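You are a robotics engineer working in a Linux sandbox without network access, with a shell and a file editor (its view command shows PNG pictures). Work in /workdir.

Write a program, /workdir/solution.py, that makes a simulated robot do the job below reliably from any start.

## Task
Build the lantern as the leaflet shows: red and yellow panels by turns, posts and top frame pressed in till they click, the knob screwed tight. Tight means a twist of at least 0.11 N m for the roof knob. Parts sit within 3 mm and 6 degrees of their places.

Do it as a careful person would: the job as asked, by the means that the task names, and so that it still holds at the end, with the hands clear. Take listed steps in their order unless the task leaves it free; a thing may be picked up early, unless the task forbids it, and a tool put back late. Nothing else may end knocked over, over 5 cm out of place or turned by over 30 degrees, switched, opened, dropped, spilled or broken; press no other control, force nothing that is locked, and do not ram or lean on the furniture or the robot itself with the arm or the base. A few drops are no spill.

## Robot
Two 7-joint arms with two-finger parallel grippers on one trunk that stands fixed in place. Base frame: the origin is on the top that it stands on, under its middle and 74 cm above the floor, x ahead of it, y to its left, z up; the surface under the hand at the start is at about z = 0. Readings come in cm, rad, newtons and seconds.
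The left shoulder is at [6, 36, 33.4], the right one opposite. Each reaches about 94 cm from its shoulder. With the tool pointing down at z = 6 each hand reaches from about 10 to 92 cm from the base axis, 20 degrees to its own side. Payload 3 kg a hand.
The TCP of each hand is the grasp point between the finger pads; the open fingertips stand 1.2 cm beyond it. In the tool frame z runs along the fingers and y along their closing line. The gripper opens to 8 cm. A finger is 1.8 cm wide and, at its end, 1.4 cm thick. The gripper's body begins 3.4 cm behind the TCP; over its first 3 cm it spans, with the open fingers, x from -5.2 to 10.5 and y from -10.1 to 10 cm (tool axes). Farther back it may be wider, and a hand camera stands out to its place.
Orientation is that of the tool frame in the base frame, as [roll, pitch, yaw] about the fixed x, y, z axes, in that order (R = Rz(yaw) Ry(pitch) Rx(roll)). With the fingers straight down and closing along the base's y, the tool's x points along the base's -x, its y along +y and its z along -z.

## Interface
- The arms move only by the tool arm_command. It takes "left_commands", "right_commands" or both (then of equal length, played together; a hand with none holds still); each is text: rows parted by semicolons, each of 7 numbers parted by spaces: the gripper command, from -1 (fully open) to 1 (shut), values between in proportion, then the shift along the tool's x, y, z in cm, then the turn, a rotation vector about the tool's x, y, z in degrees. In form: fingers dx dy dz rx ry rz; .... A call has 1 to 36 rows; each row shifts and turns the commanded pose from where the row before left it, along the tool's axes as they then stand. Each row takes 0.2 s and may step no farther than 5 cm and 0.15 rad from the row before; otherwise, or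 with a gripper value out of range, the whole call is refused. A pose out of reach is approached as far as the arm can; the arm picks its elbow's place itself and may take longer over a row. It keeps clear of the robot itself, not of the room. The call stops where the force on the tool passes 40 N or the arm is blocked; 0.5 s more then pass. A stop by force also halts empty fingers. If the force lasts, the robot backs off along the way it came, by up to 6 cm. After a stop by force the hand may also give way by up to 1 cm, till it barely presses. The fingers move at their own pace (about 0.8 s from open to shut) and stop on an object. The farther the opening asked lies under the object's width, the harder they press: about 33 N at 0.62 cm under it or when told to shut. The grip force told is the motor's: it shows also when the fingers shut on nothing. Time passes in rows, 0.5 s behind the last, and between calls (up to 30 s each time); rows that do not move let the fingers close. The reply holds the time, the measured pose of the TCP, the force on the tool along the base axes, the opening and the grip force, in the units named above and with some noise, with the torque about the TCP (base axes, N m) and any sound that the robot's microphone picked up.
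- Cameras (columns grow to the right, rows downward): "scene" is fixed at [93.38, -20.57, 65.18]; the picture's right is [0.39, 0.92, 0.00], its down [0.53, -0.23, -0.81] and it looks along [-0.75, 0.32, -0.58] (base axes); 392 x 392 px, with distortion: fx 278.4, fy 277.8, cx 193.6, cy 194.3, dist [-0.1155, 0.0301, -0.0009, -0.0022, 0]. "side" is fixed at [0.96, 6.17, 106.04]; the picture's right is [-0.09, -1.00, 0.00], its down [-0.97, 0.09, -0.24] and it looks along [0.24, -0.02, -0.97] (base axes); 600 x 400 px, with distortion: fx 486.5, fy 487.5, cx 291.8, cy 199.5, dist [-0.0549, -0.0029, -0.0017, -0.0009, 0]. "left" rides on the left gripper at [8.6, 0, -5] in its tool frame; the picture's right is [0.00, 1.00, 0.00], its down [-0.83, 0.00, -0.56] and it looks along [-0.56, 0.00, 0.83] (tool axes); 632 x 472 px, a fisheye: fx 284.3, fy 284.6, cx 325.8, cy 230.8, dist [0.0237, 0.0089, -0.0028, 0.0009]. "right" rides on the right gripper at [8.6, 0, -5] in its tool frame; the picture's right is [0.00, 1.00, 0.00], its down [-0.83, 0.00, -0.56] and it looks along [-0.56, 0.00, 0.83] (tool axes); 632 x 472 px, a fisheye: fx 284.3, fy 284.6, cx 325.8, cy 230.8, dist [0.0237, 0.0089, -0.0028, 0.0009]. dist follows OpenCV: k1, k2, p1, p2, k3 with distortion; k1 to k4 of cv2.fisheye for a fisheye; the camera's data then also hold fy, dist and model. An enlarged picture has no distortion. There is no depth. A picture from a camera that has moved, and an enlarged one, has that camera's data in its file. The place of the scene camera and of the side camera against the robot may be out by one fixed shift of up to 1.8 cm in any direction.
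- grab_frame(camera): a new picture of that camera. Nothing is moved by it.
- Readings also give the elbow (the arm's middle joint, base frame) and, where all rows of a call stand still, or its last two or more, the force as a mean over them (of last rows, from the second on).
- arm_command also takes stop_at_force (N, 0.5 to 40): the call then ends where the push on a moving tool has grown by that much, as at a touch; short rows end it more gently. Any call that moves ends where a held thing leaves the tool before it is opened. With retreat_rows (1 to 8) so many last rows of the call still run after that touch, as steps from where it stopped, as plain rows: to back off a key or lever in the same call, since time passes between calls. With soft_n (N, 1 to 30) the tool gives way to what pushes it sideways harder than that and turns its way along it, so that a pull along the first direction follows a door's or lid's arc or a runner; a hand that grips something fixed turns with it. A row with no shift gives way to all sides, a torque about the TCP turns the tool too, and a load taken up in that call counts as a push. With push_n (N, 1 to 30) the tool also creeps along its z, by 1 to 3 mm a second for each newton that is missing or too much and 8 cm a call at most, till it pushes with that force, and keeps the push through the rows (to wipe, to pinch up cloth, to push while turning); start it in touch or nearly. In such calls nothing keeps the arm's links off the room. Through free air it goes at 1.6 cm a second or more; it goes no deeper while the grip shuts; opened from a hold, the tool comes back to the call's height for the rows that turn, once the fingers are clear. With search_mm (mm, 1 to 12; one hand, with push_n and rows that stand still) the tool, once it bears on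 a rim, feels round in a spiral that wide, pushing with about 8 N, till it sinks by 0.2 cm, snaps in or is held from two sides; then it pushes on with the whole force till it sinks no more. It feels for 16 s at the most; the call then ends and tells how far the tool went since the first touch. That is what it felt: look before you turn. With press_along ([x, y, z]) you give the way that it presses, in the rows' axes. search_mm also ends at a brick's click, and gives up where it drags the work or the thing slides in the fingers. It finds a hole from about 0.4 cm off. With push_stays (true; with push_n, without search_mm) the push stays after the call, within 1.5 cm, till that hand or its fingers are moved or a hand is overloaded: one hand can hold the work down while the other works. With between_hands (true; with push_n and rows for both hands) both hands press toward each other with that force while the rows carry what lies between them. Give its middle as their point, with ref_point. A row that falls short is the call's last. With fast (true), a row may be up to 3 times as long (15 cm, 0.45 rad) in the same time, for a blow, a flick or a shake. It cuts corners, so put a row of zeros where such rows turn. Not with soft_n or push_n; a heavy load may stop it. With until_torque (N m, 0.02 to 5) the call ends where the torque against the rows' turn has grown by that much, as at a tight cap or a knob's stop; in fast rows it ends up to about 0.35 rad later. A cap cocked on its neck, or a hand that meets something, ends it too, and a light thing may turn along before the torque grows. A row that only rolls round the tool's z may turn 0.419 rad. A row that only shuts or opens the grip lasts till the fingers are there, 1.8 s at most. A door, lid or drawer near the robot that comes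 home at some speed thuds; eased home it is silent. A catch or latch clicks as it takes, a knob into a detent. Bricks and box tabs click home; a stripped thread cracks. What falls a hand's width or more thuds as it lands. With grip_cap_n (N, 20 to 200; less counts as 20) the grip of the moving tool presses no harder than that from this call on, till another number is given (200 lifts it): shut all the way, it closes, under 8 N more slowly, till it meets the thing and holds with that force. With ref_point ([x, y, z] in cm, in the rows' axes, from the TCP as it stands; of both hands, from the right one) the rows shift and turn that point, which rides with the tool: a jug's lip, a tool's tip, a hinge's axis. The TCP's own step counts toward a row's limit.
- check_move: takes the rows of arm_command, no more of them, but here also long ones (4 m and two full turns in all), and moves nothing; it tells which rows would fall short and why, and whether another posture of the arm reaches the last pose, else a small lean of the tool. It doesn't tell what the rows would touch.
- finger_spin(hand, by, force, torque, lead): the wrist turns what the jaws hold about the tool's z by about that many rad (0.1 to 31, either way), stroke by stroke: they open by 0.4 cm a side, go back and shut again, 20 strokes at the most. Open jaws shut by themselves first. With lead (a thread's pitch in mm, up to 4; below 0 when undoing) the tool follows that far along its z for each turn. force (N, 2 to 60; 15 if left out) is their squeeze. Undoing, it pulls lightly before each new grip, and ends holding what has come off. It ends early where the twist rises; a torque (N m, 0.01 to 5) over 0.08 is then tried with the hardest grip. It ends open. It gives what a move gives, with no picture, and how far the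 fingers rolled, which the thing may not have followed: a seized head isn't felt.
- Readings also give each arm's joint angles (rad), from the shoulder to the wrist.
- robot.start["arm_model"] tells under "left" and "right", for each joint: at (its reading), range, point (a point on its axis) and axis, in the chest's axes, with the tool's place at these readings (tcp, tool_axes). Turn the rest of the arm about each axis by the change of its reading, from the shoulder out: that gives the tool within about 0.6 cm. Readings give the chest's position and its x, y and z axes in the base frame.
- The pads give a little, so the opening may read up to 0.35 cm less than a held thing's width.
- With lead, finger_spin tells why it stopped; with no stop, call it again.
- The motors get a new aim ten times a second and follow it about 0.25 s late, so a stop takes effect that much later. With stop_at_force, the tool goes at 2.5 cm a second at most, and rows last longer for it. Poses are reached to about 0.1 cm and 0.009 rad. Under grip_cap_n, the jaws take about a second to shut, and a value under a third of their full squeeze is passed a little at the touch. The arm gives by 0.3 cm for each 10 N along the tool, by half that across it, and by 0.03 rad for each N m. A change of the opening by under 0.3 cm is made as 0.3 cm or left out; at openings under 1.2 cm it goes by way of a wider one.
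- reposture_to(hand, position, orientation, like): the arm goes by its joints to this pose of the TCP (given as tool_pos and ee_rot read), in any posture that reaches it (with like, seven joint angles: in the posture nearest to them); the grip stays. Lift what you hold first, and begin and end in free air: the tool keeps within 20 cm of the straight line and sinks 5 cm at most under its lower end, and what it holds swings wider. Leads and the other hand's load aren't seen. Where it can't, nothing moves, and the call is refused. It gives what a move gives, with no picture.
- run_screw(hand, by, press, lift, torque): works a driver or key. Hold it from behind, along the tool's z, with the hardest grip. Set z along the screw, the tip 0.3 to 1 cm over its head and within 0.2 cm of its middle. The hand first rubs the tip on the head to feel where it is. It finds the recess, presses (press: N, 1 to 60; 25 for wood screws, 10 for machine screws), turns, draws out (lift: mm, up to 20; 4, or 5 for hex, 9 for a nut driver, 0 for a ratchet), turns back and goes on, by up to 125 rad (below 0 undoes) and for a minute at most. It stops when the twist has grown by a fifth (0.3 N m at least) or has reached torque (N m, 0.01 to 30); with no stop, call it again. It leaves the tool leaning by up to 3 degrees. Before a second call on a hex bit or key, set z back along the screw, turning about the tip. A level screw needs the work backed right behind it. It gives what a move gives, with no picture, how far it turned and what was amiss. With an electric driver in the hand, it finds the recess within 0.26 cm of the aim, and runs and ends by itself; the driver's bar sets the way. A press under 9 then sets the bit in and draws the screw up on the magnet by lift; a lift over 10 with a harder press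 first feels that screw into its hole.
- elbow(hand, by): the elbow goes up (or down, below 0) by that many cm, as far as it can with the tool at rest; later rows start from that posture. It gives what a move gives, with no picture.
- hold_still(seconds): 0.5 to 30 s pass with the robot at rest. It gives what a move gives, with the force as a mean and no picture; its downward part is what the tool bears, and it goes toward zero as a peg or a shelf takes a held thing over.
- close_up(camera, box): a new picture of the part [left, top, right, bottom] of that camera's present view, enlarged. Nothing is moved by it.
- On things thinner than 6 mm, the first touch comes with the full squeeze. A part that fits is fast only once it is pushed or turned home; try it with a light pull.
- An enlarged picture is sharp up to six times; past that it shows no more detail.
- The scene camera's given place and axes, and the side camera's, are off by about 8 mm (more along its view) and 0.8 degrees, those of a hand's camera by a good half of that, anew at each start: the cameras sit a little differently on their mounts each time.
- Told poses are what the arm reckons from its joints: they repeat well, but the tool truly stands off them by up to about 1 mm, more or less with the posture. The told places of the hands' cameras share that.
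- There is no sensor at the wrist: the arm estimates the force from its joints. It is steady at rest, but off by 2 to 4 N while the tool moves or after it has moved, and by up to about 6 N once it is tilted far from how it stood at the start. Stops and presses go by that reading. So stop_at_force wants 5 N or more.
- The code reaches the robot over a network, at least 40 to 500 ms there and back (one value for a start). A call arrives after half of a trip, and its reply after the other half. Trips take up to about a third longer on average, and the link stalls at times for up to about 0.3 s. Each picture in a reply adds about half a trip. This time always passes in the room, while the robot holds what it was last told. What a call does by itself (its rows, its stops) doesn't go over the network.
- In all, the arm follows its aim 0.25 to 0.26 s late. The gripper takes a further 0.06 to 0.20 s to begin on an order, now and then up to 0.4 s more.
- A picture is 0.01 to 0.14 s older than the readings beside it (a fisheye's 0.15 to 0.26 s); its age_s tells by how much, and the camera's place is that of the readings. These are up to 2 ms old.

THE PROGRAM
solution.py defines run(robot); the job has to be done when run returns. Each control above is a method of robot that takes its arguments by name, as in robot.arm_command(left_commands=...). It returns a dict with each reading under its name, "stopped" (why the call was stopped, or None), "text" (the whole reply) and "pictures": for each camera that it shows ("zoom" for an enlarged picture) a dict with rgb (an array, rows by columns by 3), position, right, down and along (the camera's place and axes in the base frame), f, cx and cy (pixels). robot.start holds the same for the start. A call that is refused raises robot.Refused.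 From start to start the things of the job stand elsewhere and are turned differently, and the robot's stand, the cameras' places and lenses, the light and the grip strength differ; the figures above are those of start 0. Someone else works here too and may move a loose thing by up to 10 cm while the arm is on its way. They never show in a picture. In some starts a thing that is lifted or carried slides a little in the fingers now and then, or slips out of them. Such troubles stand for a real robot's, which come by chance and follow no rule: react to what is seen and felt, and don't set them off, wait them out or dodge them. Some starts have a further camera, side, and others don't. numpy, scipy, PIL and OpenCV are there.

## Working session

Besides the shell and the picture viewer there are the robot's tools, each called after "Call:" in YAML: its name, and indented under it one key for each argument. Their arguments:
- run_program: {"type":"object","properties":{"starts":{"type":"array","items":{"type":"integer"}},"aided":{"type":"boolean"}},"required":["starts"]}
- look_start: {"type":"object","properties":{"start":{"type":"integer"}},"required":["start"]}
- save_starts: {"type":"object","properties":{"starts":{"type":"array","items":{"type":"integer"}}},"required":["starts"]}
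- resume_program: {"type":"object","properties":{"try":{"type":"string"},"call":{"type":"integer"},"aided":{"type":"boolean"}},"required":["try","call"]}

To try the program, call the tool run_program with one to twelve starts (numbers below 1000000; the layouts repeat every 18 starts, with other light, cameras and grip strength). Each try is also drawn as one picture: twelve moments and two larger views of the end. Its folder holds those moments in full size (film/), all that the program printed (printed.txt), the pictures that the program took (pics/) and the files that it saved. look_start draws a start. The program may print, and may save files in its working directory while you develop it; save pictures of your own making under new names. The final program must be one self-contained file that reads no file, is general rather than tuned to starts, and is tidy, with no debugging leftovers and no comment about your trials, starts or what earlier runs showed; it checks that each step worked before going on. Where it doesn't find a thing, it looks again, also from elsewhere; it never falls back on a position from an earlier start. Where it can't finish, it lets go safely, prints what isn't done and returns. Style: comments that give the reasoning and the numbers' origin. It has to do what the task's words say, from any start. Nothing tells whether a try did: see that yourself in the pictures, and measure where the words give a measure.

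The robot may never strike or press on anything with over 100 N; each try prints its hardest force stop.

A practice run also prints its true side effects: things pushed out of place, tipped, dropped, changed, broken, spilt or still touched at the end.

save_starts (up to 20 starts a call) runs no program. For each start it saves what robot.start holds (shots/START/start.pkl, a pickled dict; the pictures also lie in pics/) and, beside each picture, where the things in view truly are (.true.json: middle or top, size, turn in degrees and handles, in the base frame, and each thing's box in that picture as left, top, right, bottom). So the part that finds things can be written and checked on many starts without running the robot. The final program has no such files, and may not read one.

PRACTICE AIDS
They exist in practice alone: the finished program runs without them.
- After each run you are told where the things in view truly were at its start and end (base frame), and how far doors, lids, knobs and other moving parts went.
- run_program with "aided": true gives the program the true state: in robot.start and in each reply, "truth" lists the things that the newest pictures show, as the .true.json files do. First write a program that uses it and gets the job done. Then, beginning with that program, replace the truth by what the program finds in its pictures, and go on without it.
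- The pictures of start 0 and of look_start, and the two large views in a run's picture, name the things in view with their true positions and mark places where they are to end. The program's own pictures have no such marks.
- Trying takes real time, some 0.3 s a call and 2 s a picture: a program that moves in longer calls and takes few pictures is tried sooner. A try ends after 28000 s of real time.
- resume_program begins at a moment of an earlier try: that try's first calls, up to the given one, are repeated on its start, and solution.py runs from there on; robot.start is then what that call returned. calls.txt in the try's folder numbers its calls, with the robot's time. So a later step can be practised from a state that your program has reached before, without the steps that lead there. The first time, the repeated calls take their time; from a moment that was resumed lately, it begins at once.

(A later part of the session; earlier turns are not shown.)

```bash
cd /workdir; cat src/5_arm.py
```

```text
# ------------------------------------------------------------------------------------------------
# The hand's shape, and the arms
# ------------------------------------------------------------------------------------------------

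OPEN = 8.0
SHOULDER_HEIGHT = 33.4
# The robot's fixed parts: the two arm pedestals with their shoulders, and the mast with its foot
# and bracket.
PEDESTALS = balls(np.vstack([lattice([6], [-36, 36], np.arange(3, 36, 4)), lattice([1], [-36, 36], [3, 8])]), 8.0)
PEDESTALS = np.vstack([PEDESTALS, balls(lattice([6], [-36, 36], [SHOULDER_HEIGHT - 2]), 12.5)])
MAST = np.vstack([column(5.5, 2, 8), column(4.0, 12, 60), balls(lattice(np.arange(-9, 6, 2), [-2.5, 0, 2.5], [11]), 2.2)])


def downward(yaw, pitch=0.0):
    """Fingers down and camera toward -x, then pitched so that the camera rises, then yawed."""
    return turn("z", yaw) @ turn("y", 180 + pitch)


def hand_boxes(width):
    """The hand as boxes in the tool frame: rows of middle and half size."""
    inner = width / 2
    spans = [(-1.7, 1.7, -10.2, 10.2, -5.0, -3.4), (-2.3, 2.3, -10.2, 10.2, -10.3, -5.0),      # palm
             (-5.2, -2.3, -1.7, 1.7, -8.5, -4.5), (2.3, 7.5, -1.5, 1.5, -10.3, -6.5),          # bracket
             (7.5, 11.0, -1.5, 1.5, -8.5, -4.4), (-4.4, 4.4, -4.4, 4.4, -18.0, -10.3)]         # camera, flange
    for near, far, low, high in ((0.0, 1.4, -0.9, 1.2), (0.1, 2.0, -2.0, -0.9), (0.3, 2.6, -3.4, -2.0)):
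        spans += [(-0.9, 0.9, inner + near, inner + far, low, high),
                  (-0.9, 0.9, -inner - far, -inner - near, low, high)]
    spans = np.array(spans, np.float32)
    return (spans[:, ::2] + spans[:, 1::2]) / 2, (spans[:, 1::2] - spans[:, ::2]) / 2


def finger_spheres(width):
    return np.array([[x, side * (width / 2 + out), z, 0.7] for side in (-1, 1) for x in (-0.35, 0.35)
                     for out, z in ((0.7, 0.6), (0.7, -0.3), (1.2, -1.2), (1.7, -2.1), (1.9, -3.0))])


def hand_gaps(tools, width, spheres):
    """For each tool pose the least distance from the hand to the spheres; at most 10."""
    gaps = np.full(len(tools), 10.0)
    for k in range(0, len(tools), 50):
        batch = tools[k:k + 50]
        near = spheres[(length(spheres[:, None, :3] - batch[:, :3, 3]).min(1) < 22 + spheres[:, 3])]
        if len(near):
            local = apply(inverse(batch), near[:, :3]).astype(np.float32)
            for middle, half in zip(*hand_boxes(width)):
                outside = np.maximum(np.abs(local - middle) - half, 0)
                gaps[k:k + 50] = np.minimum(gaps[k:k + 50], (np.sqrt(np.einsum("ijk,ijk->ij", outside, outside))
                                                             - near[:, 3]).min(1))
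    return gaps


def lowest(tools, width):
    """The height of the hand's lowest point."""
    middles, halves = hand_boxes(width)
    return (apply(tools, middles)[..., 2] - np.abs(tools[:, 2, :3]) @ halves.T).min(1)


def sphere_gap(these, those):
    if not len(these) or not len(those):
        return np.inf
    return (cdist(these[:, :3], those[:, :3]) - these[:, 3:] - those[:, 3]).min()


def raised(pose, height):
    return shift(0, 0, height) @ pose


def rows_through(poses, fingers):
    """The command rows that lead through the poses."""
    steps = [step_between(np.eye(4), inverse(a) @ b) for a, b in zip(poses, poses[1:])]
    return [" ".join(f"{v:.4f}" for v in (fingers, *step[:3], *np.degrees(step[3:]))) for step in steps]


class Link:
    """The line to the robot. It keeps the newest readings and counts the clicks heard."""

    def __init__(self, robot):
        self.robot, self.readings, self.clicks = robot, dict(robot.start), 0

    def call(self, control, **arguments):
        reply = getattr(self.robot, control)(**arguments)
        self.readings.update(reply)
        self.count = getattr(self, "count", 0) + 1  #DEV
        if control != "check_move" and (reply["stopped"] or "heard" in reply["text"] or "reach" in reply["text"]): note("   !", self.count, control, [r[:110] for r in reply["text"].splitlines() if r.startswith(("stopped", "heard")) or "reach" in r])  #DEV
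        self.clicks += any(row.startswith("heard") and ("snap" in row or "click" in row)
                           for row in reply["text"].splitlines())
        return reply


class Arm:
    # Ranges (rad) of the joints that limit this job: shoulder lift, elbow, wrist pitch and roll.
    LIFT, ELBOW, PITCH, ROLL = 1.728, (0.105, 3.037), (-0.576, 3.124), (-3.648, 2.077)

    def __init__(self, link, name):
        self.link, self.name = link, name
        self.side = 1 if name == "left" else -1
        self.shoulder = np.array([6.0, 36.0 * self.side, SHOULDER_HEIGHT])
        self.fingers = -1.0
        self.mount, self.table = np.zeros(6), None
        self.lens = View(link.robot.start["pictures"][name], self.mount)
        self.camera = inverse(self.pose) @ self.lens.told

    def reading(self, name):
        return np.array(self.link.readings[f"{self.name}_{name}"], float)

    @property
    def pose(self):
        pose = shift(*self.reading("tool_pos"))
        pose[:3, :3] = Rotation.from_euler("xyz", self.reading("ee_rot")).as_matrix()
        return pose

    @property
    def width(self):
        return float(self.reading("gripper_width"))

    # ---- kinematics; the link lengths are those of robot.start["arm_model"]

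    @property
    def spheres(self):
        """The arm as it stands, from the shoulder to the palm."""
        flange = self.pose @ shift(0, 0, -20.7)
        wrist = flange @ turn("z", self.side * np.degrees(self.reading("joint angles")[6])) @ shift(8.8)
        bones = [self.shoulder, self.reading("elbow"), wrist[:3, 3], flange[:3, 3], apply(self.pose, -12 * UP[None])[0]]
        palm = apply(self.pose, np.vstack([lattice([0], [-8, -4, 0, 4, 8], [-6.5]), [[9, 0, -6.5], [0, 0, -2]]]))
        return np.vstack([balls(np.linspace(a, b, 6), 6.0) for a, b in zip(bones, bones[1:])] + [balls(palm, 3.0)])

    def postures(self, tools):
        """The easiest posture for each tool pose: its strain (infinite if there is none), the
        wrist's roll, and points along the wrist and forearm. With the roll given, the other joints
        follow in closed form, so all rolls are tried."""
        rolls = np.linspace(*self.ROLL, 67)[1:-1]
        wrists = tools[:, None] @ np.array([shift(0, 0, -20.7) @ turn("z", self.side * np.degrees(roll)) @ shift(8.8)
                                            for roll in rolls])
        axes, centres = wrists[..., :3, :3], wrists[..., :3, 3]
        x, y, z = np.einsum("nkij,nki->jnk", axes, self.shoulder - centres)
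        upper, fore = np.hypot(8.25, 31.6), np.hypot(8.25, 38.4)
        with np.errstate(invalid="ignore"):
            elbow = (np.arctan(8.25 / 31.6) + np.arctan(8.25 / 38.4)
                     + np.arccos((x * x + y * y + z * z - upper ** 2 - fore ** 2) / (2 * upper * fore)))
            out = 8.25 * (1 - np.cos(elbow)) + 31.6 * np.sin(elbow)
            back = -8.25 * np.sin(elbow) - 31.6 * np.cos(elbow) - 38.4
            twist = -np.arcsin(y / out)
        pitch = (np.arctan2(out * np.cos(twist), back) - np.arctan2(x, z) + 1.5) % (2 * np.pi) - 1.5
        across = 8.25 * np.cos(twist)
        local = np.stack([across * np.cos(pitch) + 38.4 * np.sin(pitch), -8.25 * np.sin(twist),
                          across * np.sin(pitch) - 38.4 * np.cos(pitch)], -1)
        elbows = centres + np.einsum("nkij,nkj->nki", axes, local)
        rise = (elbows[..., 2] - SHOULDER_HEIGHT) / upper
        spare = np.minimum.reduce([self.ELBOW[1] - elbow, elbow - 0.6, pitch - self.PITCH[0], self.PITCH[1] - pitch,
                                   np.broadcast_to(np.minimum(rolls - self.ROLL[0], self.ROLL[1] - rolls), x.shape),
                                   rise + 0.1])
        strain = 3 * np.clip(1 - spare / 0.4, 0, 1) ** 2 + 0.4 * twist ** 2 + 0.6 * (1 - rise)
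        strain = np.where(spare > 0, strain, np.inf)
        best = np.arange(len(tools)), np.argmin(strain, 1)
        wrist, flange = centres[best], apply(tools, -20.7 * UP[None])[:, 0]
        links = [flange, (flange + wrist) / 2] + [wrist + part * (elbows[best] - wrist) for part in (0, 0.15, 0.3, 0.5)]
        return strain[best], rolls[best[1]], np.nan_to_num(np.stack(links, 1))

    def attitude(self, pose, roll):
        """The pose as position, lean and yaw. The yaw counts on past a half turn as the wrist's roll
        does, so that going straight between two attitudes never crosses the roll's end stop."""
        axis = np.cross(-UP, pose[:3, 2])
        lean = unit(axis) * np.radians(angle_between(-UP, pose[:3, 2]))
        yaw = heading(Rotation.from_rotvec(-lean).apply(-pose[:3, 0]))
        expected = heading(pose[:3, 3] - self.shoulder) + self.side * np.degrees(roll)
        return np.r_[pose[:3, 3], lean, expected + wrapped(yaw - expected)]

    def swing(self, start, goal, roll=None):
        """Poses from start to goal, turning the way round that the wrist allows."""
        rolls = self.postures(np.array([start, goal]))[1]
        first, last = self.attitude(start, rolls[0] if roll is None else roll), self.attitude(goal, rolls[1])
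        steps = 1 + int(max(abs(last[6] - first[6]) / 40, np.degrees(length(last[3:6] - first[3:6])) / 25))
        return [nudged(downward(key[6]), key[:6]) for key in np.linspace(first, last, steps + 1)[1:]]

    # ---- moving

    def reaches(self, path):
        """Asks the robot, whose own reckoning of its joints and its body has the last word."""
        try:
            rows = ";".join(rows_through([self.pose, *path], self.fingers))
            return "fall short" not in self.link.call("check_move", **{f"{self.name}_commands": rows})["text"]
        except self.link.robot.Refused:
            return False

    def follow(self, path, **options):
        """Goes through the poses; returns why it ended early, or None. The rows start from the
        measured pose, so each move also takes out the error that the one before left."""
        rows = rows_through(subdivided([self.pose, *path], 4.5, 7.5), self.fingers)
        for k in range(0, len(rows), 36):
            reply = self.link.call("arm_command", **{f"{self.name}_commands": ";".join(rows[k:k + 36])}, **options)
            if reply["stopped"] or "out of reach" in reply["text"]:
                return reply["stopped"] or "out of reach"
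        return None

    def is_at(self, pose):
        error = step_between(self.pose, pose)
        return length(error[:3]) < 1.5 and length(error[3:]) < 0.1

    def settle(self, pose, within=0.035):
        """Joint friction leaves a move up to 0.1 cm aside. That repeats when the hand comes down
        the same way again, so it can be taken out, and stays out as the hand goes on down."""
        for _ in range(4):
            error = step_between(self.pose, pose)
            note("    settle", error)  #DEV
            if length(error[:2]) < within and length(error[3:]) < 0.006:
                break
            self.follow([raised(pose, 1.0), pose])

    def reposture(self, pose):
        try:
            self.link.call("reposture_to", hand=self.name, position=[float(v) for v in pose[:3, 3]],
                           orientation=[float(v) for v in Rotation.from_matrix(pose[:3, :3]).as_euler("xyz")])
        except self.link.robot.Refused:
            pass        # the caller sees that the arm hasn't arrived

    def rest(self):
        """A picture is up to 0.26 s older than its readings, so the arm must have come to rest."""
        self.link.call("hold_still", seconds=0.5)

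    def set_width(self, width):
        self.fingers = 1 - width / 4
        self.follow([self.pose])

    # ---- looking

    def picture(self, reply, name, blockers):
        view = View(reply["pictures"][name], self.mount)
        self.link.pictures = getattr(self.link, "pictures", 0) + 1; view.number, view.truth, view.tool = self.link.pictures, reply.get("truth"), self.pose  #DEV
        view.blockers = np.vstack([moved_balls(self.pose, finger_spheres(self.width)), blockers])
        return view

    def glance(self, blockers=NO_BALLS):
        return self.picture(self.link.call("grab_frame", camera=self.name), self.name, blockers)

    def zoom(self, points, blockers=NO_BALLS):
        """An enlarged picture that just holds the points. 105 px is the sixfold enlargement."""
        pixels = self.lens.pixels(apply(inverse(self.pose @ self.camera @ nudged(np.eye(4), self.mount)), points))
        size = np.array(self.lens.rgb.shape[1::-1])
        low, high = np.clip(pixels.min(0), 0, size), np.clip(pixels.max(0), 0, size)
        half = np.clip((high - low).max() / 2 + 15, 53, 190)
        middle = np.clip((low + high) / 2, half, size - half)
        box = [int(v) for v in (*(middle - half), *(middle + half))]
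        return self.picture(self.link.call("close_up", camera=self.name, box=box), "zoom", blockers)
```

```bash
cd /workdir; cat src/6_planner.py
```

```text
# ------------------------------------------------------------------------------------------------
# Choosing arms, grips and routes
# ------------------------------------------------------------------------------------------------

class Unfinished(Exception):
    """The job can't go on."""


class Setback(Exception):
    """A step went wrong, and is to be tried again after a new look."""


# One way to move a part: the arm, the tool's pose at the pick, the part's pose in the tool frame,
# the part's width and the jaws' opening, the part's pose at the goal, and its seat on the base
# (None if it is only set down).
Way = namedtuple("Way", "arm tool hold width opening goal seat")

LOOK_HEIGHT = 7.0       # a part is measured from this far above its grip
FINGER_ROOM = 0.6       # beside the part, for each open finger


def crowding(gap, least, ample):
    """A cost that is 0 with an ample gap, rises to 3 at the least allowed, and is infinite below."""
    return np.where(gap < least, np.inf, 3 * np.clip((ample - gap) / (ample - least), 0, 1) ** 2)


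def squared(pose):
    """A lying round part's pose, spun about its own axis till its y is level."""
    if abs(pose[2, 2]) > 0.9:
        return pose
    level = unit(np.cross(UP, pose[:3, 2]))
    out = pose.copy()
    out[:3, :2] = np.c_[np.cross(level, pose[:3, 2]), level]
    return out


class Planner:
    def __init__(self, arms, table):
        self.arms, self.table = arms, table
        self.busy = set(arms)       # the arms that aren't parked

    def obstacles(self, *without):
        return np.vstack([self.table.spheres(*without), MAST])

    def costs(self, arm, tools, width, obstacles):
        """How awkward each tool pose is; infinite where it can't be taken."""
        costs = np.full(len(tools), np.inf)
        keep = np.flatnonzero((tools[:, 2, 2] < 0.1)
                              & (lowest(tools, width) > self.table.floor(tools[:, :3, 3]) - 0.03))
        if not len(keep):
            return costs
        strain, _, links = arm.postures(tools[keep])
        # The robot keeps its wrists about 18 cm from its pedestals' axes, but not its fingers or cameras.
        clear = cdist(links[:, :3].reshape(-1, 3), PEDESTALS[:, :3]).reshape(len(keep), -1).min(1)
        strain += crowding(clear, 17.0, 23.0) + crowding(hand_gaps(tools[keep], width, PEDESTALS), 0.8, 5.0)
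        strain += 0.04 * np.maximum(0, length(tools[keep, :2, 3] - arm.shoulder[:2]) - 45)
        keep, links, strain = (values[np.isfinite(strain)] for values in (keep, links, strain))
        if not len(keep):
            return costs
        tall = np.vstack([obstacles[obstacles[:, 2] > 4], PEDESTALS])
        room = (cdist(links.reshape(-1, 3), tall[:, :3]) - tall[:, 3]).min(1).reshape(len(keep), -1)
        room = np.minimum(room, links[..., 2] - 1.5).min(1) - 6.0       # the links' radius
        lean = np.arccos(np.clip(-tools[keep, 2, 2], -1, 1))
        costs[keep] = (strain + 1.0 * lean ** 2 + 1.0 * lean + crowding(room, 0.0, 5.0)
                       + crowding(hand_gaps(tools[keep], width, obstacles), 0.15, 1.3))
        return costs

    # ---- routes

    def room_along(self, poses, load):
        """The least gap on a path for the hand and for its load, a (thing, hold) pair or None."""
        poses = subdivided(poses, 3, 10)
        obstacles = np.vstack([self.obstacles(load and load[0]), PEDESTALS])
        gaps = [hand_gaps(poses, OPEN, obstacles).min()]
        if load:
            gaps += [sphere_gap(moved_balls(pose @ load[1], load[0].kind.spheres), obstacles) for pose in poses]
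        return min(gaps)

    def way_out(self, arm, pose, height, load):
        """From the pose straight up, then out into the open, where the hand is free to turn. Beside
        a pedestal it rises only a little, so as to pass under the shoulder."""
        x, y, z = pose[:3, 3]
        outside = pose.copy()
        outside[:3, 3] = np.clip(x, 32, 52), arm.side * np.clip(arm.side * y, -18, 66), max(z, height)
        paths = [[raised(pose, np.clip(height - z, 0, rise)), outside] for rise in (height, 15, 11, LOOK_HEIGHT, 2)]
        if length(outside[:2, 3] - (x, y)) < 3:
            return paths[0]
        rooms = [min(4.0, self.room_along(path, load)) for path in paths]
        return paths[np.argmax(rooms)]

    def route(self, arm, start, goal, load=None):
        """The lowest route that keeps 2 cm clear on the way across. At 26 cm a held post passes
        over the standing ones, and the fingers over the knob."""
        roll = arm.reading("joint angles")[6] if np.allclose(start, arm.pose) else None
        for height in (26, 32, 40):
            out, back = (self.way_out(arm, end, height, load) for end in (start, goal))
            across = arm.swing(out[-1], back[-1], roll)
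            if self.room_along([out[-1], *across], load) > 2.0:
                break
        return [*out, *across, back[0], goal]

    def use(self, arm):
        """Parks the other arm out at its own side."""
        for other in self.busy - {arm}:
            self.travel(other, shift(32, 64 * other.side, 38) @ downward(45 * other.side))
            self.busy.remove(other)

    def travel(self, arm, goal, load=None):
        path = self.route(arm, arm.pose, goal, load)
        stopped = arm.follow(path) if arm.reaches(path) else "out of reach"
        if stopped == "out of reach":
            # The elbow has wandered into a corner; going by the joints, high up, undoes that.
            note("REPOSTURE", arm.link.readings["text"][:200])  #DEV
            back = self.way_out(arm, goal, 38, load)
            arm.follow(self.way_out(arm, arm.pose, 38, load))
            if arm.pose[2, 3] > 33:
                arm.reposture(back[1])
            if arm.is_at(back[1]) and arm.reaches([back[0], goal]):
                stopped = arm.follow([back[0], goal])
        note("travel", arm.name, describe(goal), step_between(arm.pose, goal), stopped)  #DEV
        if stopped or not arm.is_at(goal):
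            raise Setback(f"the {arm.name} arm didn't get through")

    def go(self, arm, goal):
        self.use(arm)
        self.busy.add(arm)
        self.travel(arm, goal)

    def aside(self, arm, tool, distance, load=None):
        """The tool pose moved along the closing line, to the easier side."""
        sides = np.array([shift(*unit(tool[:3, 1] * [1, 1, 0]) * way * distance) @ tool for way in (-1, 1)])
        costs = self.costs(arm, sides, OPEN, self.obstacles(load))
        return sides[np.argmin(np.minimum(costs, 50) + 0.02 * length(sides[:, :3, 3] - arm.shoulder))]

    def first_reachable(self, options):
        """Goes to the cheapest of (cost, arm, tool pose) that the robot can reach; returns the arm."""
        for cost, arm, tool in sorted(options, key=lambda option: option[0])[:12]:
            self.use(arm)
            if np.isfinite(cost) and arm.reaches(self.route(arm, arm.pose, tool)):
                self.go(arm, tool)
                return arm
        raise Setback("no place to look from")

    def go_and_see(self, thing, earlier):
        """Brings a hand camera to where it sees the thing freely, from another side than before."""
        sight = unit(np.array([-0.35, 0.0, 1.0]))       # in the tool frame; it passes the fingers
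        near = 16 + np.ptp(thing.spheres[:, :3], axis=0).max()
        tools = np.array([downward(yaw, pitch) for yaw in range(0, 360, 30) for pitch in (-15, 0, 20, 45, 65)] * 2)
        distances = np.repeat([near, near + 10], len(tools) // 2)
        eyes = thing.middle - distances[:, None] * (tools[:, :3, :3] @ sight)
        tools[:, :3, 3] = eyes - tools[:, :3, :3] @ self.arms[0].camera[:3, 3]
        blockers = np.vstack([self.obstacles(thing), PEDESTALS])
        blockers = blockers[length(blockers[:, :3] - thing.middle) < near + 20]
        costs = 0.1 * (distances - near) + 12 * np.array([hidden(eye, thing.spheres[:, :3], blockers).mean() for eye in eyes])
        costs += crowding(hand_gaps(tools, OPEN, self.obstacles()), 2.5, 5.0)
        for view in earlier:
            costs += [0.15 * max(0, 40 - angle_between(eye - thing.middle, view.eye - thing.middle)) for eye in eyes]
        options = []
        for arm in self.arms:
            total = costs + self.costs(arm, tools, OPEN, self.obstacles()) + (arm not in self.busy)
            options += [(cost, arm, tool) for cost, tool in zip(total, tools)]
        return self.first_reachable(options)

    # ---- grips and goals

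    def picks(self, thing):
        """Ways to take the thing, with their costs; they have no goal yet."""
        kind, obstacles = thing.kind, self.obstacles(thing)
        pose = thing.pose if kind.period else squared(thing.pose)
        # A light part that lies free turns into line as the jaws close, so they may come askew.
        slews = (0, -15, 15, -30, 30) if kind in (KNOB, POST) and abs(pose[2, 2]) < 0.3 else (0,)
        found = []
        for grip, slew in itertools.product(kind.grips, slews):
            opening = min(OPEN, max(1.4, grip.width + 2 * FINGER_ROOM + 0.06 * abs(slew)))
            turned = shift(*thing.middle) @ turn("z", slew) @ shift(*-thing.middle) @ pose
            tilts = np.arange(-130, 131, 10)
            tools = np.array([turned @ turn("z", spin) @ grip.frame @ downward(0, tilt)
                              for tilt in tilts for spin in grip.spins])
            # A low part is taken as deep as the top under it lets the fingertips go.
            lift = np.maximum(0, self.table.floor(tools[:, :3, 3]) + 0.15 - lowest(tools, opening))
            tools[:, 2, 3] += np.minimum(lift, 1.05)
            fits = np.flatnonzero((lift < 1.25) & (np.abs(tools[:, 2, 1]) < 0.35) & (tools[:, 2, 2] < 0.1))
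            fits = fits[hand_gaps(tools[fits], opening, thing.spheres) > 0.1]
            for arm in self.arms if len(fits) else ():
                costs = np.full(len(tools), np.inf)
                costs[fits] = self.costs(arm, tools[fits], opening, obstacles)
                costs += grip.cost + lift + abs(slew) / 12 + 0.3 * (arm not in self.busy)
                for row in np.arange(len(tools)).reshape(len(tilts), -1):
                    found += [(costs[k], Way(arm, tools[k], inverse(tools[k]) @ turned, grip.width, opening, None, None))
                              for k in row[np.argsort(costs[row])[:4]] if np.isfinite(costs[k])]
        return found

    def goals(self, thing, seats):
        """Where the thing may go, as (cost, pose, seat). Setting it down for a new grip costs extra."""
        kind, base = thing.kind, self.table.of(BASE)[0].pose
        goals = [(0.0, base @ seat, seat) for seat in seats]
        extra = 6.0 + 6 * thing.set_down
        if kind in self.table.stands:
            others = self.table.spheres(thing)
            stands = [stand for stand in self.table.stands[kind]
                      if sphere_gap(moved_balls(stand, kind.spheres), others) > 0.3]
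            # Those farthest from the robot leave the most grips open.
            goals += [(extra + 0.7 * k, stand, None) for k, stand in enumerate(sorted(stands, key=lambda s: -s[0, 3])[:2])]
        for spot in self.free_spots(thing) if kind not in (FRAME, ROOF) else ():
            if kind not in self.table.stands:
                # The knob stands up by itself from 20 degrees; it would tip only from 33.
                goals += [(extra + lean / 10, shift(*spot) @ shift(0, 0, 0.86 * np.sin(np.radians(lean))) @ turn("z", yaw)
                           @ turn("y", lean), None) for lean in ((0, 10, 20) if kind is KNOB else (0,))
                          for yaw in (range(0, 360, 30) if lean else (0,))]
            if abs(thing.pose[2, 2]) < 0.5:
                goals += [(extra + 6, shift(*spot) @ turn("z", yaw) @ kind.rests[1], None) for yaw in range(0, 360, 30)]
        return goals

    def free_spots(self, thing):
        """The roomiest flat spot before each arm."""
        spots = self.table.spots((28, 47), (-54, 55), 3)
        obstacles = self.obstacles(thing)
        room = (cdist(spots[:, :2], obstacles[:, :2]) - obstacles[:, 3])
        merit = np.minimum(room.min(1), 9) + 0.3 * np.minimum(room[:, obstacles[:, 2] > 3].min(1), 20)
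        merit -= 0.05 * length(np.abs(spots[:, :2]) - (40, 25))
        return [spots[np.argmax(np.where(side * spots[:, 1] > 0, merit, -np.inf))] for side in (-1, 1)]

    def places(self, thing, way, goals):
        """The way completed by each of its best goals, with their costs."""
        kind, options = thing.kind, []
        for cost, pose, seat in goals:
            upright = pose[2, 2] > 0.999
            for spin in range(0, 360, kind.period or 15) if upright else (0, 180):
                spun = turn("z", spin)
                options.append((cost, pose @ spun, None if seat is None else seat @ spun))
        tools = np.array([pose for _, pose, _ in options]) @ inverse(way.hold)
        costs = self.costs(way.arm, tools, max(1.4, way.width + 2 * FINGER_ROOM), self.obstacles(thing))
        costs += [cost for cost, _, _ in options]
        final = np.array([seat is not None for _, _, seat in options])
        if kind is KNOB:
            # It is screwed on by turning about the tool's axis.
            costs[final & (tools[:, 2, 2] > -0.996)] = np.inf
        costs[(np.abs(tools[:, 2, 1]) > 0.2) | (lowest(tools, way.width) < 0.1 + self.table.floor(tools[:, :3, 3]))] = np.inf
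        best = [k for group in (final, ~final) for k in np.flatnonzero(group)[np.argsort(costs[group])[:4]]]
        return [(costs[k], way._replace(goal=options[k][1], seat=options[k][2])) for k in best if np.isfinite(costs[k])]

    def delivery(self, thing, way, start):
        """The path from the start to the way's goal."""
        tool = way.goal @ inverse(way.hold)
        return self.route(way.arm, start, tool, (thing, way.hold))

    def choose(self, thing, seats):
        """The cheapest way to move the thing that the robot confirms. Goals are worked out only for
        the picks that come to the front of the queue."""
        goals, order = self.goals(thing, seats), itertools.count()
        queue = [(cost, next(order), 0, way) for cost, way in self.picks(thing)]
        heapq.heapify(queue)
        refused = []        # tool poses that the robot can't reach; those like them are put off
        while queue and len(refused) < 40:
            cost, _, delay, way = heapq.heappop(queue)
            if way.goal is None:
                for extra, whole in self.places(thing, way, goals):
                    heapq.heappush(queue, (cost + extra, next(order), 0, whole))
                continue
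            arm, ends = way.arm, (way.tool, way.goal @ inverse(way.hold))
            apart = [length(step_between(end, pose) * [0.1, 0.1, 0.1, 1, 1, 1])
                     for other, pose in refused if other is arm for end in ends]
            doubt = sum(100 if gap < 0.01 else 0.7 * (gap < 0.45) for gap in apart)
            if doubt > delay:
                heapq.heappush(queue, (cost + doubt - delay, next(order), doubt, way))
                continue
            self.use(arm)
            approach = self.route(arm, arm.pose, way.tool)
            if arm.reaches(approach + self.delivery(thing, way, way.tool)):
                note("WAY", round(cost, 1), arm.name, describe(way.tool), "->", describe(ends[1]), way.seat is not None, way.width)  #DEV
                return way
            note(" way?", round(cost, 1), arm.name, describe(way.tool), "->", describe(ends[1]), len(approach), arm.link.readings["text"][:170])  #DEV
            refused.append((arm, ends[arm.reaches(approach)]))
        raise Setback(f"no way to take the {thing.kind.name}")

    def choose_again(self, thing, way, seats):
        """A new goal for a thing that has shifted in the fingers."""
        for _, whole in sorted(self.places(thing, way, self.goals(thing, seats)), key=lambda option: option[0]):
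            if way.arm.reaches(self.delivery(thing, whole, way.arm.pose)):
                return whole
        return None
```

```bash
cd /workdir; cat src/7_job.py
```

```text
# ------------------------------------------------------------------------------------------------
# The job
# ------------------------------------------------------------------------------------------------

SEEN = 0.3          # colour score; true finds reach 0.35 to 0.9
CONFIRMED = 0.45    # share of edges; true fits reach 0.65 to 0.95

# Tool poses (x, y, z, yaw, pitch) from which the left camera overlooks the table; the right one's
# are their mirror images. The first three are always taken; the others serve a wider search.
OUTLOOKS = [(38, 34, 36, -15, 0), (38, 29, 36, -90, 0), (34, 24, 36, -175, 0),
            (32, 10, 30, -180, 0), (36, 52, 34, -150, 0), (50, 36, 34, 0, 0)]


def around(point, radius):
    return [(middle - radius, middle + radius) for middle in point[:2]]


class Builder:
    def __init__(self, robot):
        self.link, self.table = Link(robot), Table()
        self.arms = [Arm(self.link, "left"), Arm(self.link, "right")]
        self.planner = Planner(self.arms, self.table)
        self.base = None
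        self.held = None        # the arm that holds a part, and the part

    # ---- looking

    def robot_parts(self, arm):
        """What of the robot may stand in this arm's pictures, besides its own fingers."""
        return np.vstack([PEDESTALS, MAST] + [other.spheres for other in self.arms if other is not arm])

    def glance(self, arm):
        view = arm.glance(self.robot_parts(arm))
        if arm.table is not None:
            view.colours = colour_maps(view, arm.table)
        return view

    def zoom(self, arm, spheres, margin=0.5):
        corners = (spheres[:, None, :3] + (spheres[:, None, 3:] + margin) * np.vstack([np.eye(3), -np.eye(3)]))
        view = arm.zoom(corners.reshape(-1, 3), self.robot_parts(arm))
        view.colours = colour_maps(view, arm.table)
        return view

    def measure(self, kind, pose, views, sigma, *without, blockers=NO_BALLS):
        """Fits a pose, leaving out the edges that other things hide."""
        spheres = np.vstack([self.table.spheres(*without), blockers])
        spheres = spheres[length(spheres[:, :3] - pose[:3, 3]) < 30] * [1, 1, 1, 0.85]
        found, fit = fit_pose(kind, pose, views, sigma, spheres)
        overlay(kind, pose, found, fit, views, sigma, spheres)  #DEV
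        return found, fit

    def outlook(self, arm, x, y, z, yaw, pitch):
        self.planner.go(arm, shift(x, y * arm.side, z) @ downward(yaw * arm.side, pitch))
        arm.rest()
        return self.glance(arm)

    def survey(self):
        """Finds everything, and calibrates the cameras on the way."""
        for arm in self.arms:
            arm.follow([raised(arm.pose, max(0, 37 - arm.pose[2, 3]))])
        views = {}
        for arm in self.arms:
            views[arm] = [self.outlook(arm, *place) for place in OUTLOOKS[:3]]
            arm.table = table_chroma(views[arm])
            for view in views[arm]:
                view.colours = colour_maps(view, arm.table)
        every = [view for arm in self.arms for view in views[arm]]
        self.find_large_things(every)
        for arm in reversed(self.arms):
            self.calibrate(arm)
            for view in views[arm]:
                view.remount(arm.mount)
        base = self.base.pose
        self.find_large_things(every)
        self.base.pose = base
        self.table.read_racks(every)
        for kind in (HOLDER, KNOB, CANDLE):
            pose, score = self.table.find(kind, every, rests=kind.rests[:2 if kind is KNOB else 1])
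            note("found", kind.name, describe(pose), score)  #DEV
            self.table.things.append(Thing(kind, pose))

    def find_large_things(self, views):
        """The trays lie to either side and the leaflet at the back, all squarely to the robot."""
        self.table.things, square = [], (-10, 0, 10)
        for kind, area, yaws in ((TRAY, [(15, 55), (0, 55)], square), (TRAY, [(15, 55), (-55, 0)], square),
                                 (LEAFLET, [(50, 90), (-30, 30)], square), (ROOF, Table.AREA, None),
                                 (BASE, Table.AREA, None), (FRAME, Table.AREA, None)):
            pose, score = self.table.find(kind, views, area, kind.rests[:1], yaws)
            note("found", kind.name, describe(pose), score)  #DEV
            if score < SEEN / 2:
                raise Setback(f"the {kind.name} wasn't found")
            self.table.things.append(Thing(kind, pose))
        self.base = self.table.of(BASE)[0]

    def calibrate(self, arm):
        """Finds how the camera truly sits on the hand, from the base seen from four sides.

        The base's height is known. A mount error moves the base's apparent place round with the
        hand's yaw, and the far picture tells an error of angle from one of place."""
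        views, apparent = [], []
        for yaw, height, aside in ((-180, 20, (2, 0)), (-90, 14, (0, 0)), (-90, 34, (0, 22)), (0, 17, (-3, 0))):
            x, y = self.base.pose[:2, 3]
            self.planner.go(arm, shift(x + aside[0], y + aside[1] * arm.side, height) @ downward(yaw * arm.side))
            arm.rest()
            view = self.zoom(arm, self.base.spheres, 1.5)
            pose, _ = self.table.search(BASE, [view], self.base).refine(self.base.pose[None], spread(0.8, 0.5, 0, 3))
            pose, fit = self.measure(BASE, pose, [view], spread(0.4, 0.8, 0.5, 2), self.base)
            if fit.share < CONFIRMED:
                raise Setback("the base isn't where it was seen")
            views.append(view)
            apparent.append(pose)

        def placing(values, view):
            return (inverse(view.told @ nudged(np.eye(4), values[:6]))
                    @ nudged(self.base.pose, [*values[6:8], 0, 0, 0, values[8]]))

        def misses(values):
            holes = circle(6, 2.25, 6)
            return np.concatenate([(view.pixels(apply(placing(values, view), holes)) - view.project(apply(pose, holes))).ravel()
                                   for view, pose in zip(views, apparent)] + [values / doubt])

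        doubt = np.r_[spread(0.6, 0.6, 0.5, 0.5), 2, 2, 0.1]
        rough = least_squares(misses, np.zeros(9)).x
        fit = fit_edges(BASE, views, lambda step, view: placing(rough + step, view),
                        np.r_[spread(0.1, 0.1, 0.25, 0.25), 0.1, 0.1, 0.01])
        values = rough + fit.step
        note("mount", arm.name, values, fit.share, fit.doubt)  #DEV
        if fit.share < 0.65:
            raise Setback("the base moved while the camera was calibrated")
        arm.mount = values[:6]
        self.base.pose = nudged(self.base.pose, [*values[6:8], 0, 0, 0, values[8]])

    def inspect(self, thing):
        """Measures a loose thing from two sides. Returns the whole pictures and whether it is there."""
        kind, wholes, zooms = thing.kind, [], []
        for _ in range(2):
            arm = self.planner.go_and_see(thing, zooms)
            arm.rest()
            wholes.append(self.glance(arm))
            pose, score = self.table.find(kind, wholes, around(thing.middle, 13), without=[thing])
            note("inspect", kind.name, describe(pose), score)  #DEV
            if score < SEEN / 2:
                return wholes, False
            thing.pose = pose
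            zooms.append(self.zoom(arm, thing.spheres, 1.5))
        search = self.table.search(kind, zooms, thing)
        level, _ = search.refine(thing.pose[None], spread(0.3, 0, 0, 5))
        pose, fit = self.measure(kind, level, zooms, spread(0.3, 0.08, 0.7, 5), thing)
        if fit.share < 0.7:
            # It may lie on a rim or on another thing.
            askew, _ = search.refine(level[None], spread(0.5, 0.6, 8, 8), 10)
            askew, better = self.measure(kind, askew, zooms, spread(0.3, 0.3, 4, 4), thing)
            if better.share > fit.share + 0.15:
                pose, fit = askew, better
        thing.pose = pose
        thing.known = fit.share > CONFIRMED and search.scores(pose[None])[0] > SEEN / 2
        return wholes, thing.known

    def locate(self, thing):
        """Looks where the thing should be, then over the whole table from more and more places."""
        views, places = [], [(arm, place) for place in OUTLOOKS for arm in self.arms]
        places.sort(key=lambda entry: entry[0].side * thing.middle[1] < 0)
        while True:
            wholes, there = self.inspect(thing)
            if there:
                return
            views += wholes
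            score = 0
            while score < SEEN:
                if not places:
                    raise Unfinished(f"the {thing.kind.name} can't be found")
                views += [self.outlook(arm, *place) for arm, place in places[:3]]
                del places[:3]
                thing.pose, score = self.table.find(thing.kind, views, without=[thing])
                note("search", thing.kind.name, describe(thing.pose), score)  #DEV

    def seated(self):
        return [thing for thing in self.table.things if thing.seat is not None]

    def move_lantern(self, pose):
        self.base.pose = pose
        for thing in self.seated():
            thing.pose = pose @ thing.seat

    def sight_lantern(self, arm, held, blockers):
        """Measures the lantern afresh, since it stands loose and each push may shift it."""
        parts = self.seated()
        model = Lantern(parts)
        spheres = np.vstack([self.base.spheres] + [part.spheres for part in parts])
        view = self.zoom(arm, spheres[spheres[:, 2] > 12] if self.table.of(FRAME)[0] in parts else spheres)
        pose, fit = self.measure(model, self.base.pose, [view], spread(0.2, 0.08, 0.2, 1.5), held, blockers=blockers)
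        if fit.share < CONFIRMED:
            whole = self.glance(arm)
            found, score = self.table.find(BASE, [whole], around(self.base.middle, 13), without=[self.base, held, *parts])
            yaw = heading(self.base.pose[:3, 0])
            self.move_lantern(shift(*found[:3, 3]) @ turn("z", yaw + wrapped(heading(found[:3, 0]) - yaw, 60)))
            return False
        self.move_lantern(pose)
        return True

    def sight_hold(self, arm, thing, hold):
        """The held part's pose in the tool frame. The jaws centre it, but it may have slid along them."""
        tool = arm.pose
        view = self.zoom(arm, moved_balls(tool @ hold, thing.kind.spheres))
        fits = []
        for sigma in (np.r_[0.12, 0.06, 0.1, np.radians([0.4, 1.2, 1.5])], np.r_[0.5, 0.06, 0.6, np.radians([0.4, 6, 4])]):
            fit = fit_edges(thing.kind, [view], lambda step, view: inverse(view.pose) @ tool @ nudged(np.eye(4), step) @ hold, sigma)
            fits.append((fit.share, nudged(np.eye(4), fit.step) @ hold))
            overlay(thing.kind, tool @ hold, tool @ fits[-1][1], fit, [view], sigma, NO_BALLS, "hold")  #DEV
            if fit.share > 0.8:
                break
        tight, wide = fits[0], fits[-1]
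        return wide[1] if wide[0] > max(tight[0] + 0.08, CONFIRMED) else tight[1]

    # ---- handling

    def pick(self, thing, way):
        """Takes the thing up; returns the way with the hold that came about."""
        arm, kind = way.arm, thing.kind
        arm.fingers, racked = -1.0, self.table.racked(thing)
        look = raised(way.tool, LOOK_HEIGHT)
        # From right above its grip, a panel would be seen edge-on.
        self.planner.go(arm, self.planner.aside(arm, look, 5) if way.width < 0.5 else look)
        arm.rest()
        view = self.zoom(arm, thing.spheres, 1.0)
        if racked:
            # It can lean a little in its stand, a panel only sideways.
            sigma = np.r_[0.35, 0.35, 0.05, np.radians([1.5, 0.3 if kind.period else 1.5, 1.5])]
            pose, fit = self.measure(Upper(kind, 1.7), thing.pose, [view], sigma, thing)
        else:
            pose, fit = self.measure(kind, thing.pose, [view], spread(0.25, 0.05, 0.5, 2), thing)
        if fit.share < CONFIRMED:
            raise Setback(f"the {kind.name} isn't where it was")
        tool = pose @ inverse(thing.pose) @ way.tool
        thing.pose = pose
        if racked:
            self.table.remember_stand(thing)
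        arm.fingers = 1 - way.opening / 4
        arm.follow([raised(tool, LOOK_HEIGHT), raised(tool, 4.5)], stop_at_force=12)
        arm.settle(raised(tool, 4.5), 0.08)
        arm.follow([tool], stop_at_force=12)
        if length(arm.pose[:3, 3] - tool[:3, 3]) > 0.35:
            raise Setback(f"the hand met something on its way to the {kind.name}")
        arm.settle(tool, 0.08)
        off = (inverse(arm.pose) @ tool)[:3, 3] * [1, 0, 1]
        arm.set_width(0)
        note("gripped", kind.name, arm.width, off)  #DEV
        if not max(0.12, way.width - 0.45) < arm.width < way.width + 0.5:
            arm.set_width(way.opening)
            raise Setback(f"the {kind.name} wasn't caught")
        self.held = thing
        return way._replace(hold=shift(*off) @ way.hold)

    def check_hold(self, way):
        """Raises a setback if the part has slipped out. It is then sought under the hand."""
        if way.arm.width < 0.5 * way.width:
            thing, self.held = self.held, None
            where = apply(way.arm.pose @ way.hold, thing.kind.spheres[:, :3]).mean(0) * [1, 1, 0]
            thing.pose = shift(*where) @ shift(*-apply(thing.kind.rests[-1], thing.kind.spheres[:, :3]).mean(0) * [1, 1, 0]) @ thing.kind.rests[-1]
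            raise Setback(f"the {thing.kind.name} slipped out")

    def carry(self, thing, way, goal):
        try:
            self.planner.travel(way.arm, goal, (thing, way.hold))
        finally:
            self.check_hold(way)

    def aim(self, thing, way):
        """Hovers over the goal and measures both the part and the lantern; returns the way corrected."""
        arm, kind = way.arm, thing.kind
        for _ in range(3):
            hover = raised(way.goal, kind.fitting.hover) @ inverse(way.hold)
            if way.seat is not None and kind in (FRAME, ROOF):
                # These hide the lantern under them, so it is sighted past their side.
                hover = self.planner.aside(arm, raised(hover, 2), 14, thing)
            elif way.seat is not None and way.width < 0.5:
                # A panel's dark foot shows against the table, but not against the slot and the posts.
                hover = shift(*4 * unit((way.goal - self.base.pose)[:3, 3] * [1, 1, 0])) @ hover
            if length(arm.pose[:2, 3] - hover[:2, 3]) < 5 and length(step_between(arm.pose, hover)[3:]) < 0.15:
                arm.follow([raised(arm.pose, hover[2, 3] - arm.pose[2, 3]), hover])
            else:
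                self.carry(thing, way, hover)
            arm.rest()
            self.check_hold(way)
            way = way._replace(hold=self.sight_hold(arm, thing, way.hold))
            if way.seat is None:
                return way
            there = self.sight_lantern(arm, thing, moved_balls(arm.pose @ way.hold, kind.spheres))
            way = way._replace(goal=self.base.pose @ way.seat)
            if there:
                return way
        raise Setback("the lantern can't be made out")

    def lower(self, thing, way, dither):
        """Lowers the part by feel and presses it home; returns how far it stays above its goal."""
        arm, fitting, clicks = way.arm, thing.kind.fitting, self.link.clicks
        tool = shift(*dither) @ way.goal @ inverse(way.hold)
        depth = fitting.depth if way.seat is not None else 1.6 * (thing.kind in self.table.stands)

        def above():
            self.check_hold(way)
            return arm.pose[2, 3] - tool[2, 3]

        if length(arm.pose[:2, 3] - tool[:2, 3]) > 1.5:
            arm.follow([raised(tool, arm.pose[2, 3] - tool[2, 3])])
        if fitting.hover > depth + 3:
            arm.settle(raised(tool, fitting.hover - 0.5), 0.05)
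        if not arm.follow([raised(tool, depth + 0.4)], stop_at_force=8):
            arm.settle(raised(tool, depth + 0.4))
            arm.follow([raised(tool, -0.8)], stop_at_force=8)
        note(" touch", above(), step_between(tool, arm.pose)[:2], arm.reading("contact_force"))  #DEV
        if way.seat is not None and (self.link.clicks < clicks + fitting.clicks or above() > 0.2) and above() < depth - 0.12:
            # It has found the chamfer, so a firm push can only bring it home.
            arm.follow([raised(arm.pose, -above() - 1.5)], stop_at_force=fitting.force)
            arm.rest()
            note(" pressed", above(), step_between(tool, arm.pose)[:2], arm.reading("contact_force"), self.link.clicks)  #DEV
        return above()

    def put(self, thing, way, seats):
        """Brings the held part to its goal and lets go."""
        arm, kind, clicks = way.arm, thing.kind, self.link.clicks
        for dither in [np.zeros(3), np.zeros(3), *circle(0.13, 0, 4, 45)]:
            way = self.aim(thing, way)
            tool = way.goal @ inverse(way.hold)
            if not np.isfinite(self.planner.costs(arm, tool[None], way.width + 0.4, self.planner.obstacles(thing))[0]):
                way = self.aim(thing, self.planner.choose_again(thing, way, seats) or way)
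            short = self.lower(thing, way, dither)
            if short < 0.3 and (way.seat is None or not kind.fitting.clicks or self.link.clicks > clicks):
                break
        else:
            raise Setback(f"the {kind.name} doesn't go in")
        if kind is KNOB and way.seat is not None:
            self.screw(arm, way)
        self.let_go(way)
        thing.pose, thing.seat = way.goal, way.seat
        if way.seat is None:
            thing.known = self.table.racked(thing)
            thing.set_down += 1

    def let_go(self, way):
        way.arm.set_width(min(OPEN, max(1.4, way.width + 2 * FINGER_ROOM)))
        self.held = None
        way.arm.follow([raised(way.arm.pose, 3)], stop_at_force=12)
        way.arm.fingers = -1.0 if way.width > 2 else way.arm.fingers
        way.arm.follow([raised(way.arm.pose, LOOK_HEIGHT - 3)])

    def verify(self, thing, arm):
        """Looks whether the part has stayed in its seat."""
        arm.rest()
        view = self.zoom(arm, thing.spheres)
        pose, fit = self.measure(Upper(thing.kind, thing.kind.fitting.depth + 0.2), thing.pose, [view], spread(0.15, 0.25, 1.5, 1), thing)

    def screw(self, arm, way):
        """Spins the knob down its thread, then twists it tight."""
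        centre = way.goal[:3, 3]
        for _ in range(8):
            reply = self.link.call("finger_spin", hand=arm.name, by=10, force=20, torque=0.16, lead=1)
            note(" spin", arm.pose[:3, 3] - centre, reply["stopped"], arm.reading("wrist_torque"), arm.width, arm.reading("joint angles")[6])  #DEV
            arm.fingers = 1 - (way.width + 0.8) / 4
            arm.follow([shift(*centre[:2], arm.pose[2, 3]) @ downward(heading(-arm.pose[:3, 0]))])
            if reply["stopped"]:
                break
        else:
            raise Setback("the knob doesn't get tight")
        arm.set_width(0)
        for k in range(3):
            arm.follow([arm.pose @ turn("z", 12)], push_n=18)
            note(" twist", describe(arm.pose), arm.reading("wrist_torque"), arm.reading("contact_force"), arm.width)  #DEV

    def install(self, kind, seats):
        """Puts one more part of this kind into one of the seats."""
        for _ in range(8):
            loose = [thing for thing in self.table.of(kind) if thing.seat is None]
            # Taking the farthest first frees the racks' far places for those that need a new grip.
            thing = max(loose, key=lambda thing: (not self.table.racked(thing) or thing.set_down > 0, thing.pose[0, 3]))
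            free = [seat for seat in seats if all(length(seat[:3, 3] - other.seat[:3, 3]) > 1
                                                  for other in self.table.of(kind) if other.seat is not None)]
            note("=====", kind.name, describe(thing.pose), self.link.readings["clock"])  #DEV
            try:
                if not thing.known:
                    self.locate(thing)
                way = self.pick(thing, self.planner.choose(thing, free))
                self.put(thing, way, free)
                if thing.seat is not None:
                    self.verify(thing, way.arm)
                    return
            except Setback as setback:
                print(f"{setback}; trying again")
                note("SETBACK", setback)  #DEV
                thing.known = False
                if self.held:
                    raise Unfinished(str(setback))
        raise Unfinished(f"the {kind.name} couldn't be put in")

    def build(self):
        for attempt in range(3):
            try:
                self.survey()
                break
            except Setback as setback:
                print(f"{setback}; looking again")
        for kind, seats in STEPS:
            for _ in seats:
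                self.install(kind, seats)
        self.planner.use(None)


def run(robot):
    builder = Builder(robot)
    try:
        builder.build()
        print("The lantern is built.")
    except Unfinished as reason:
        print(f"Not finished: {reason}.")
```

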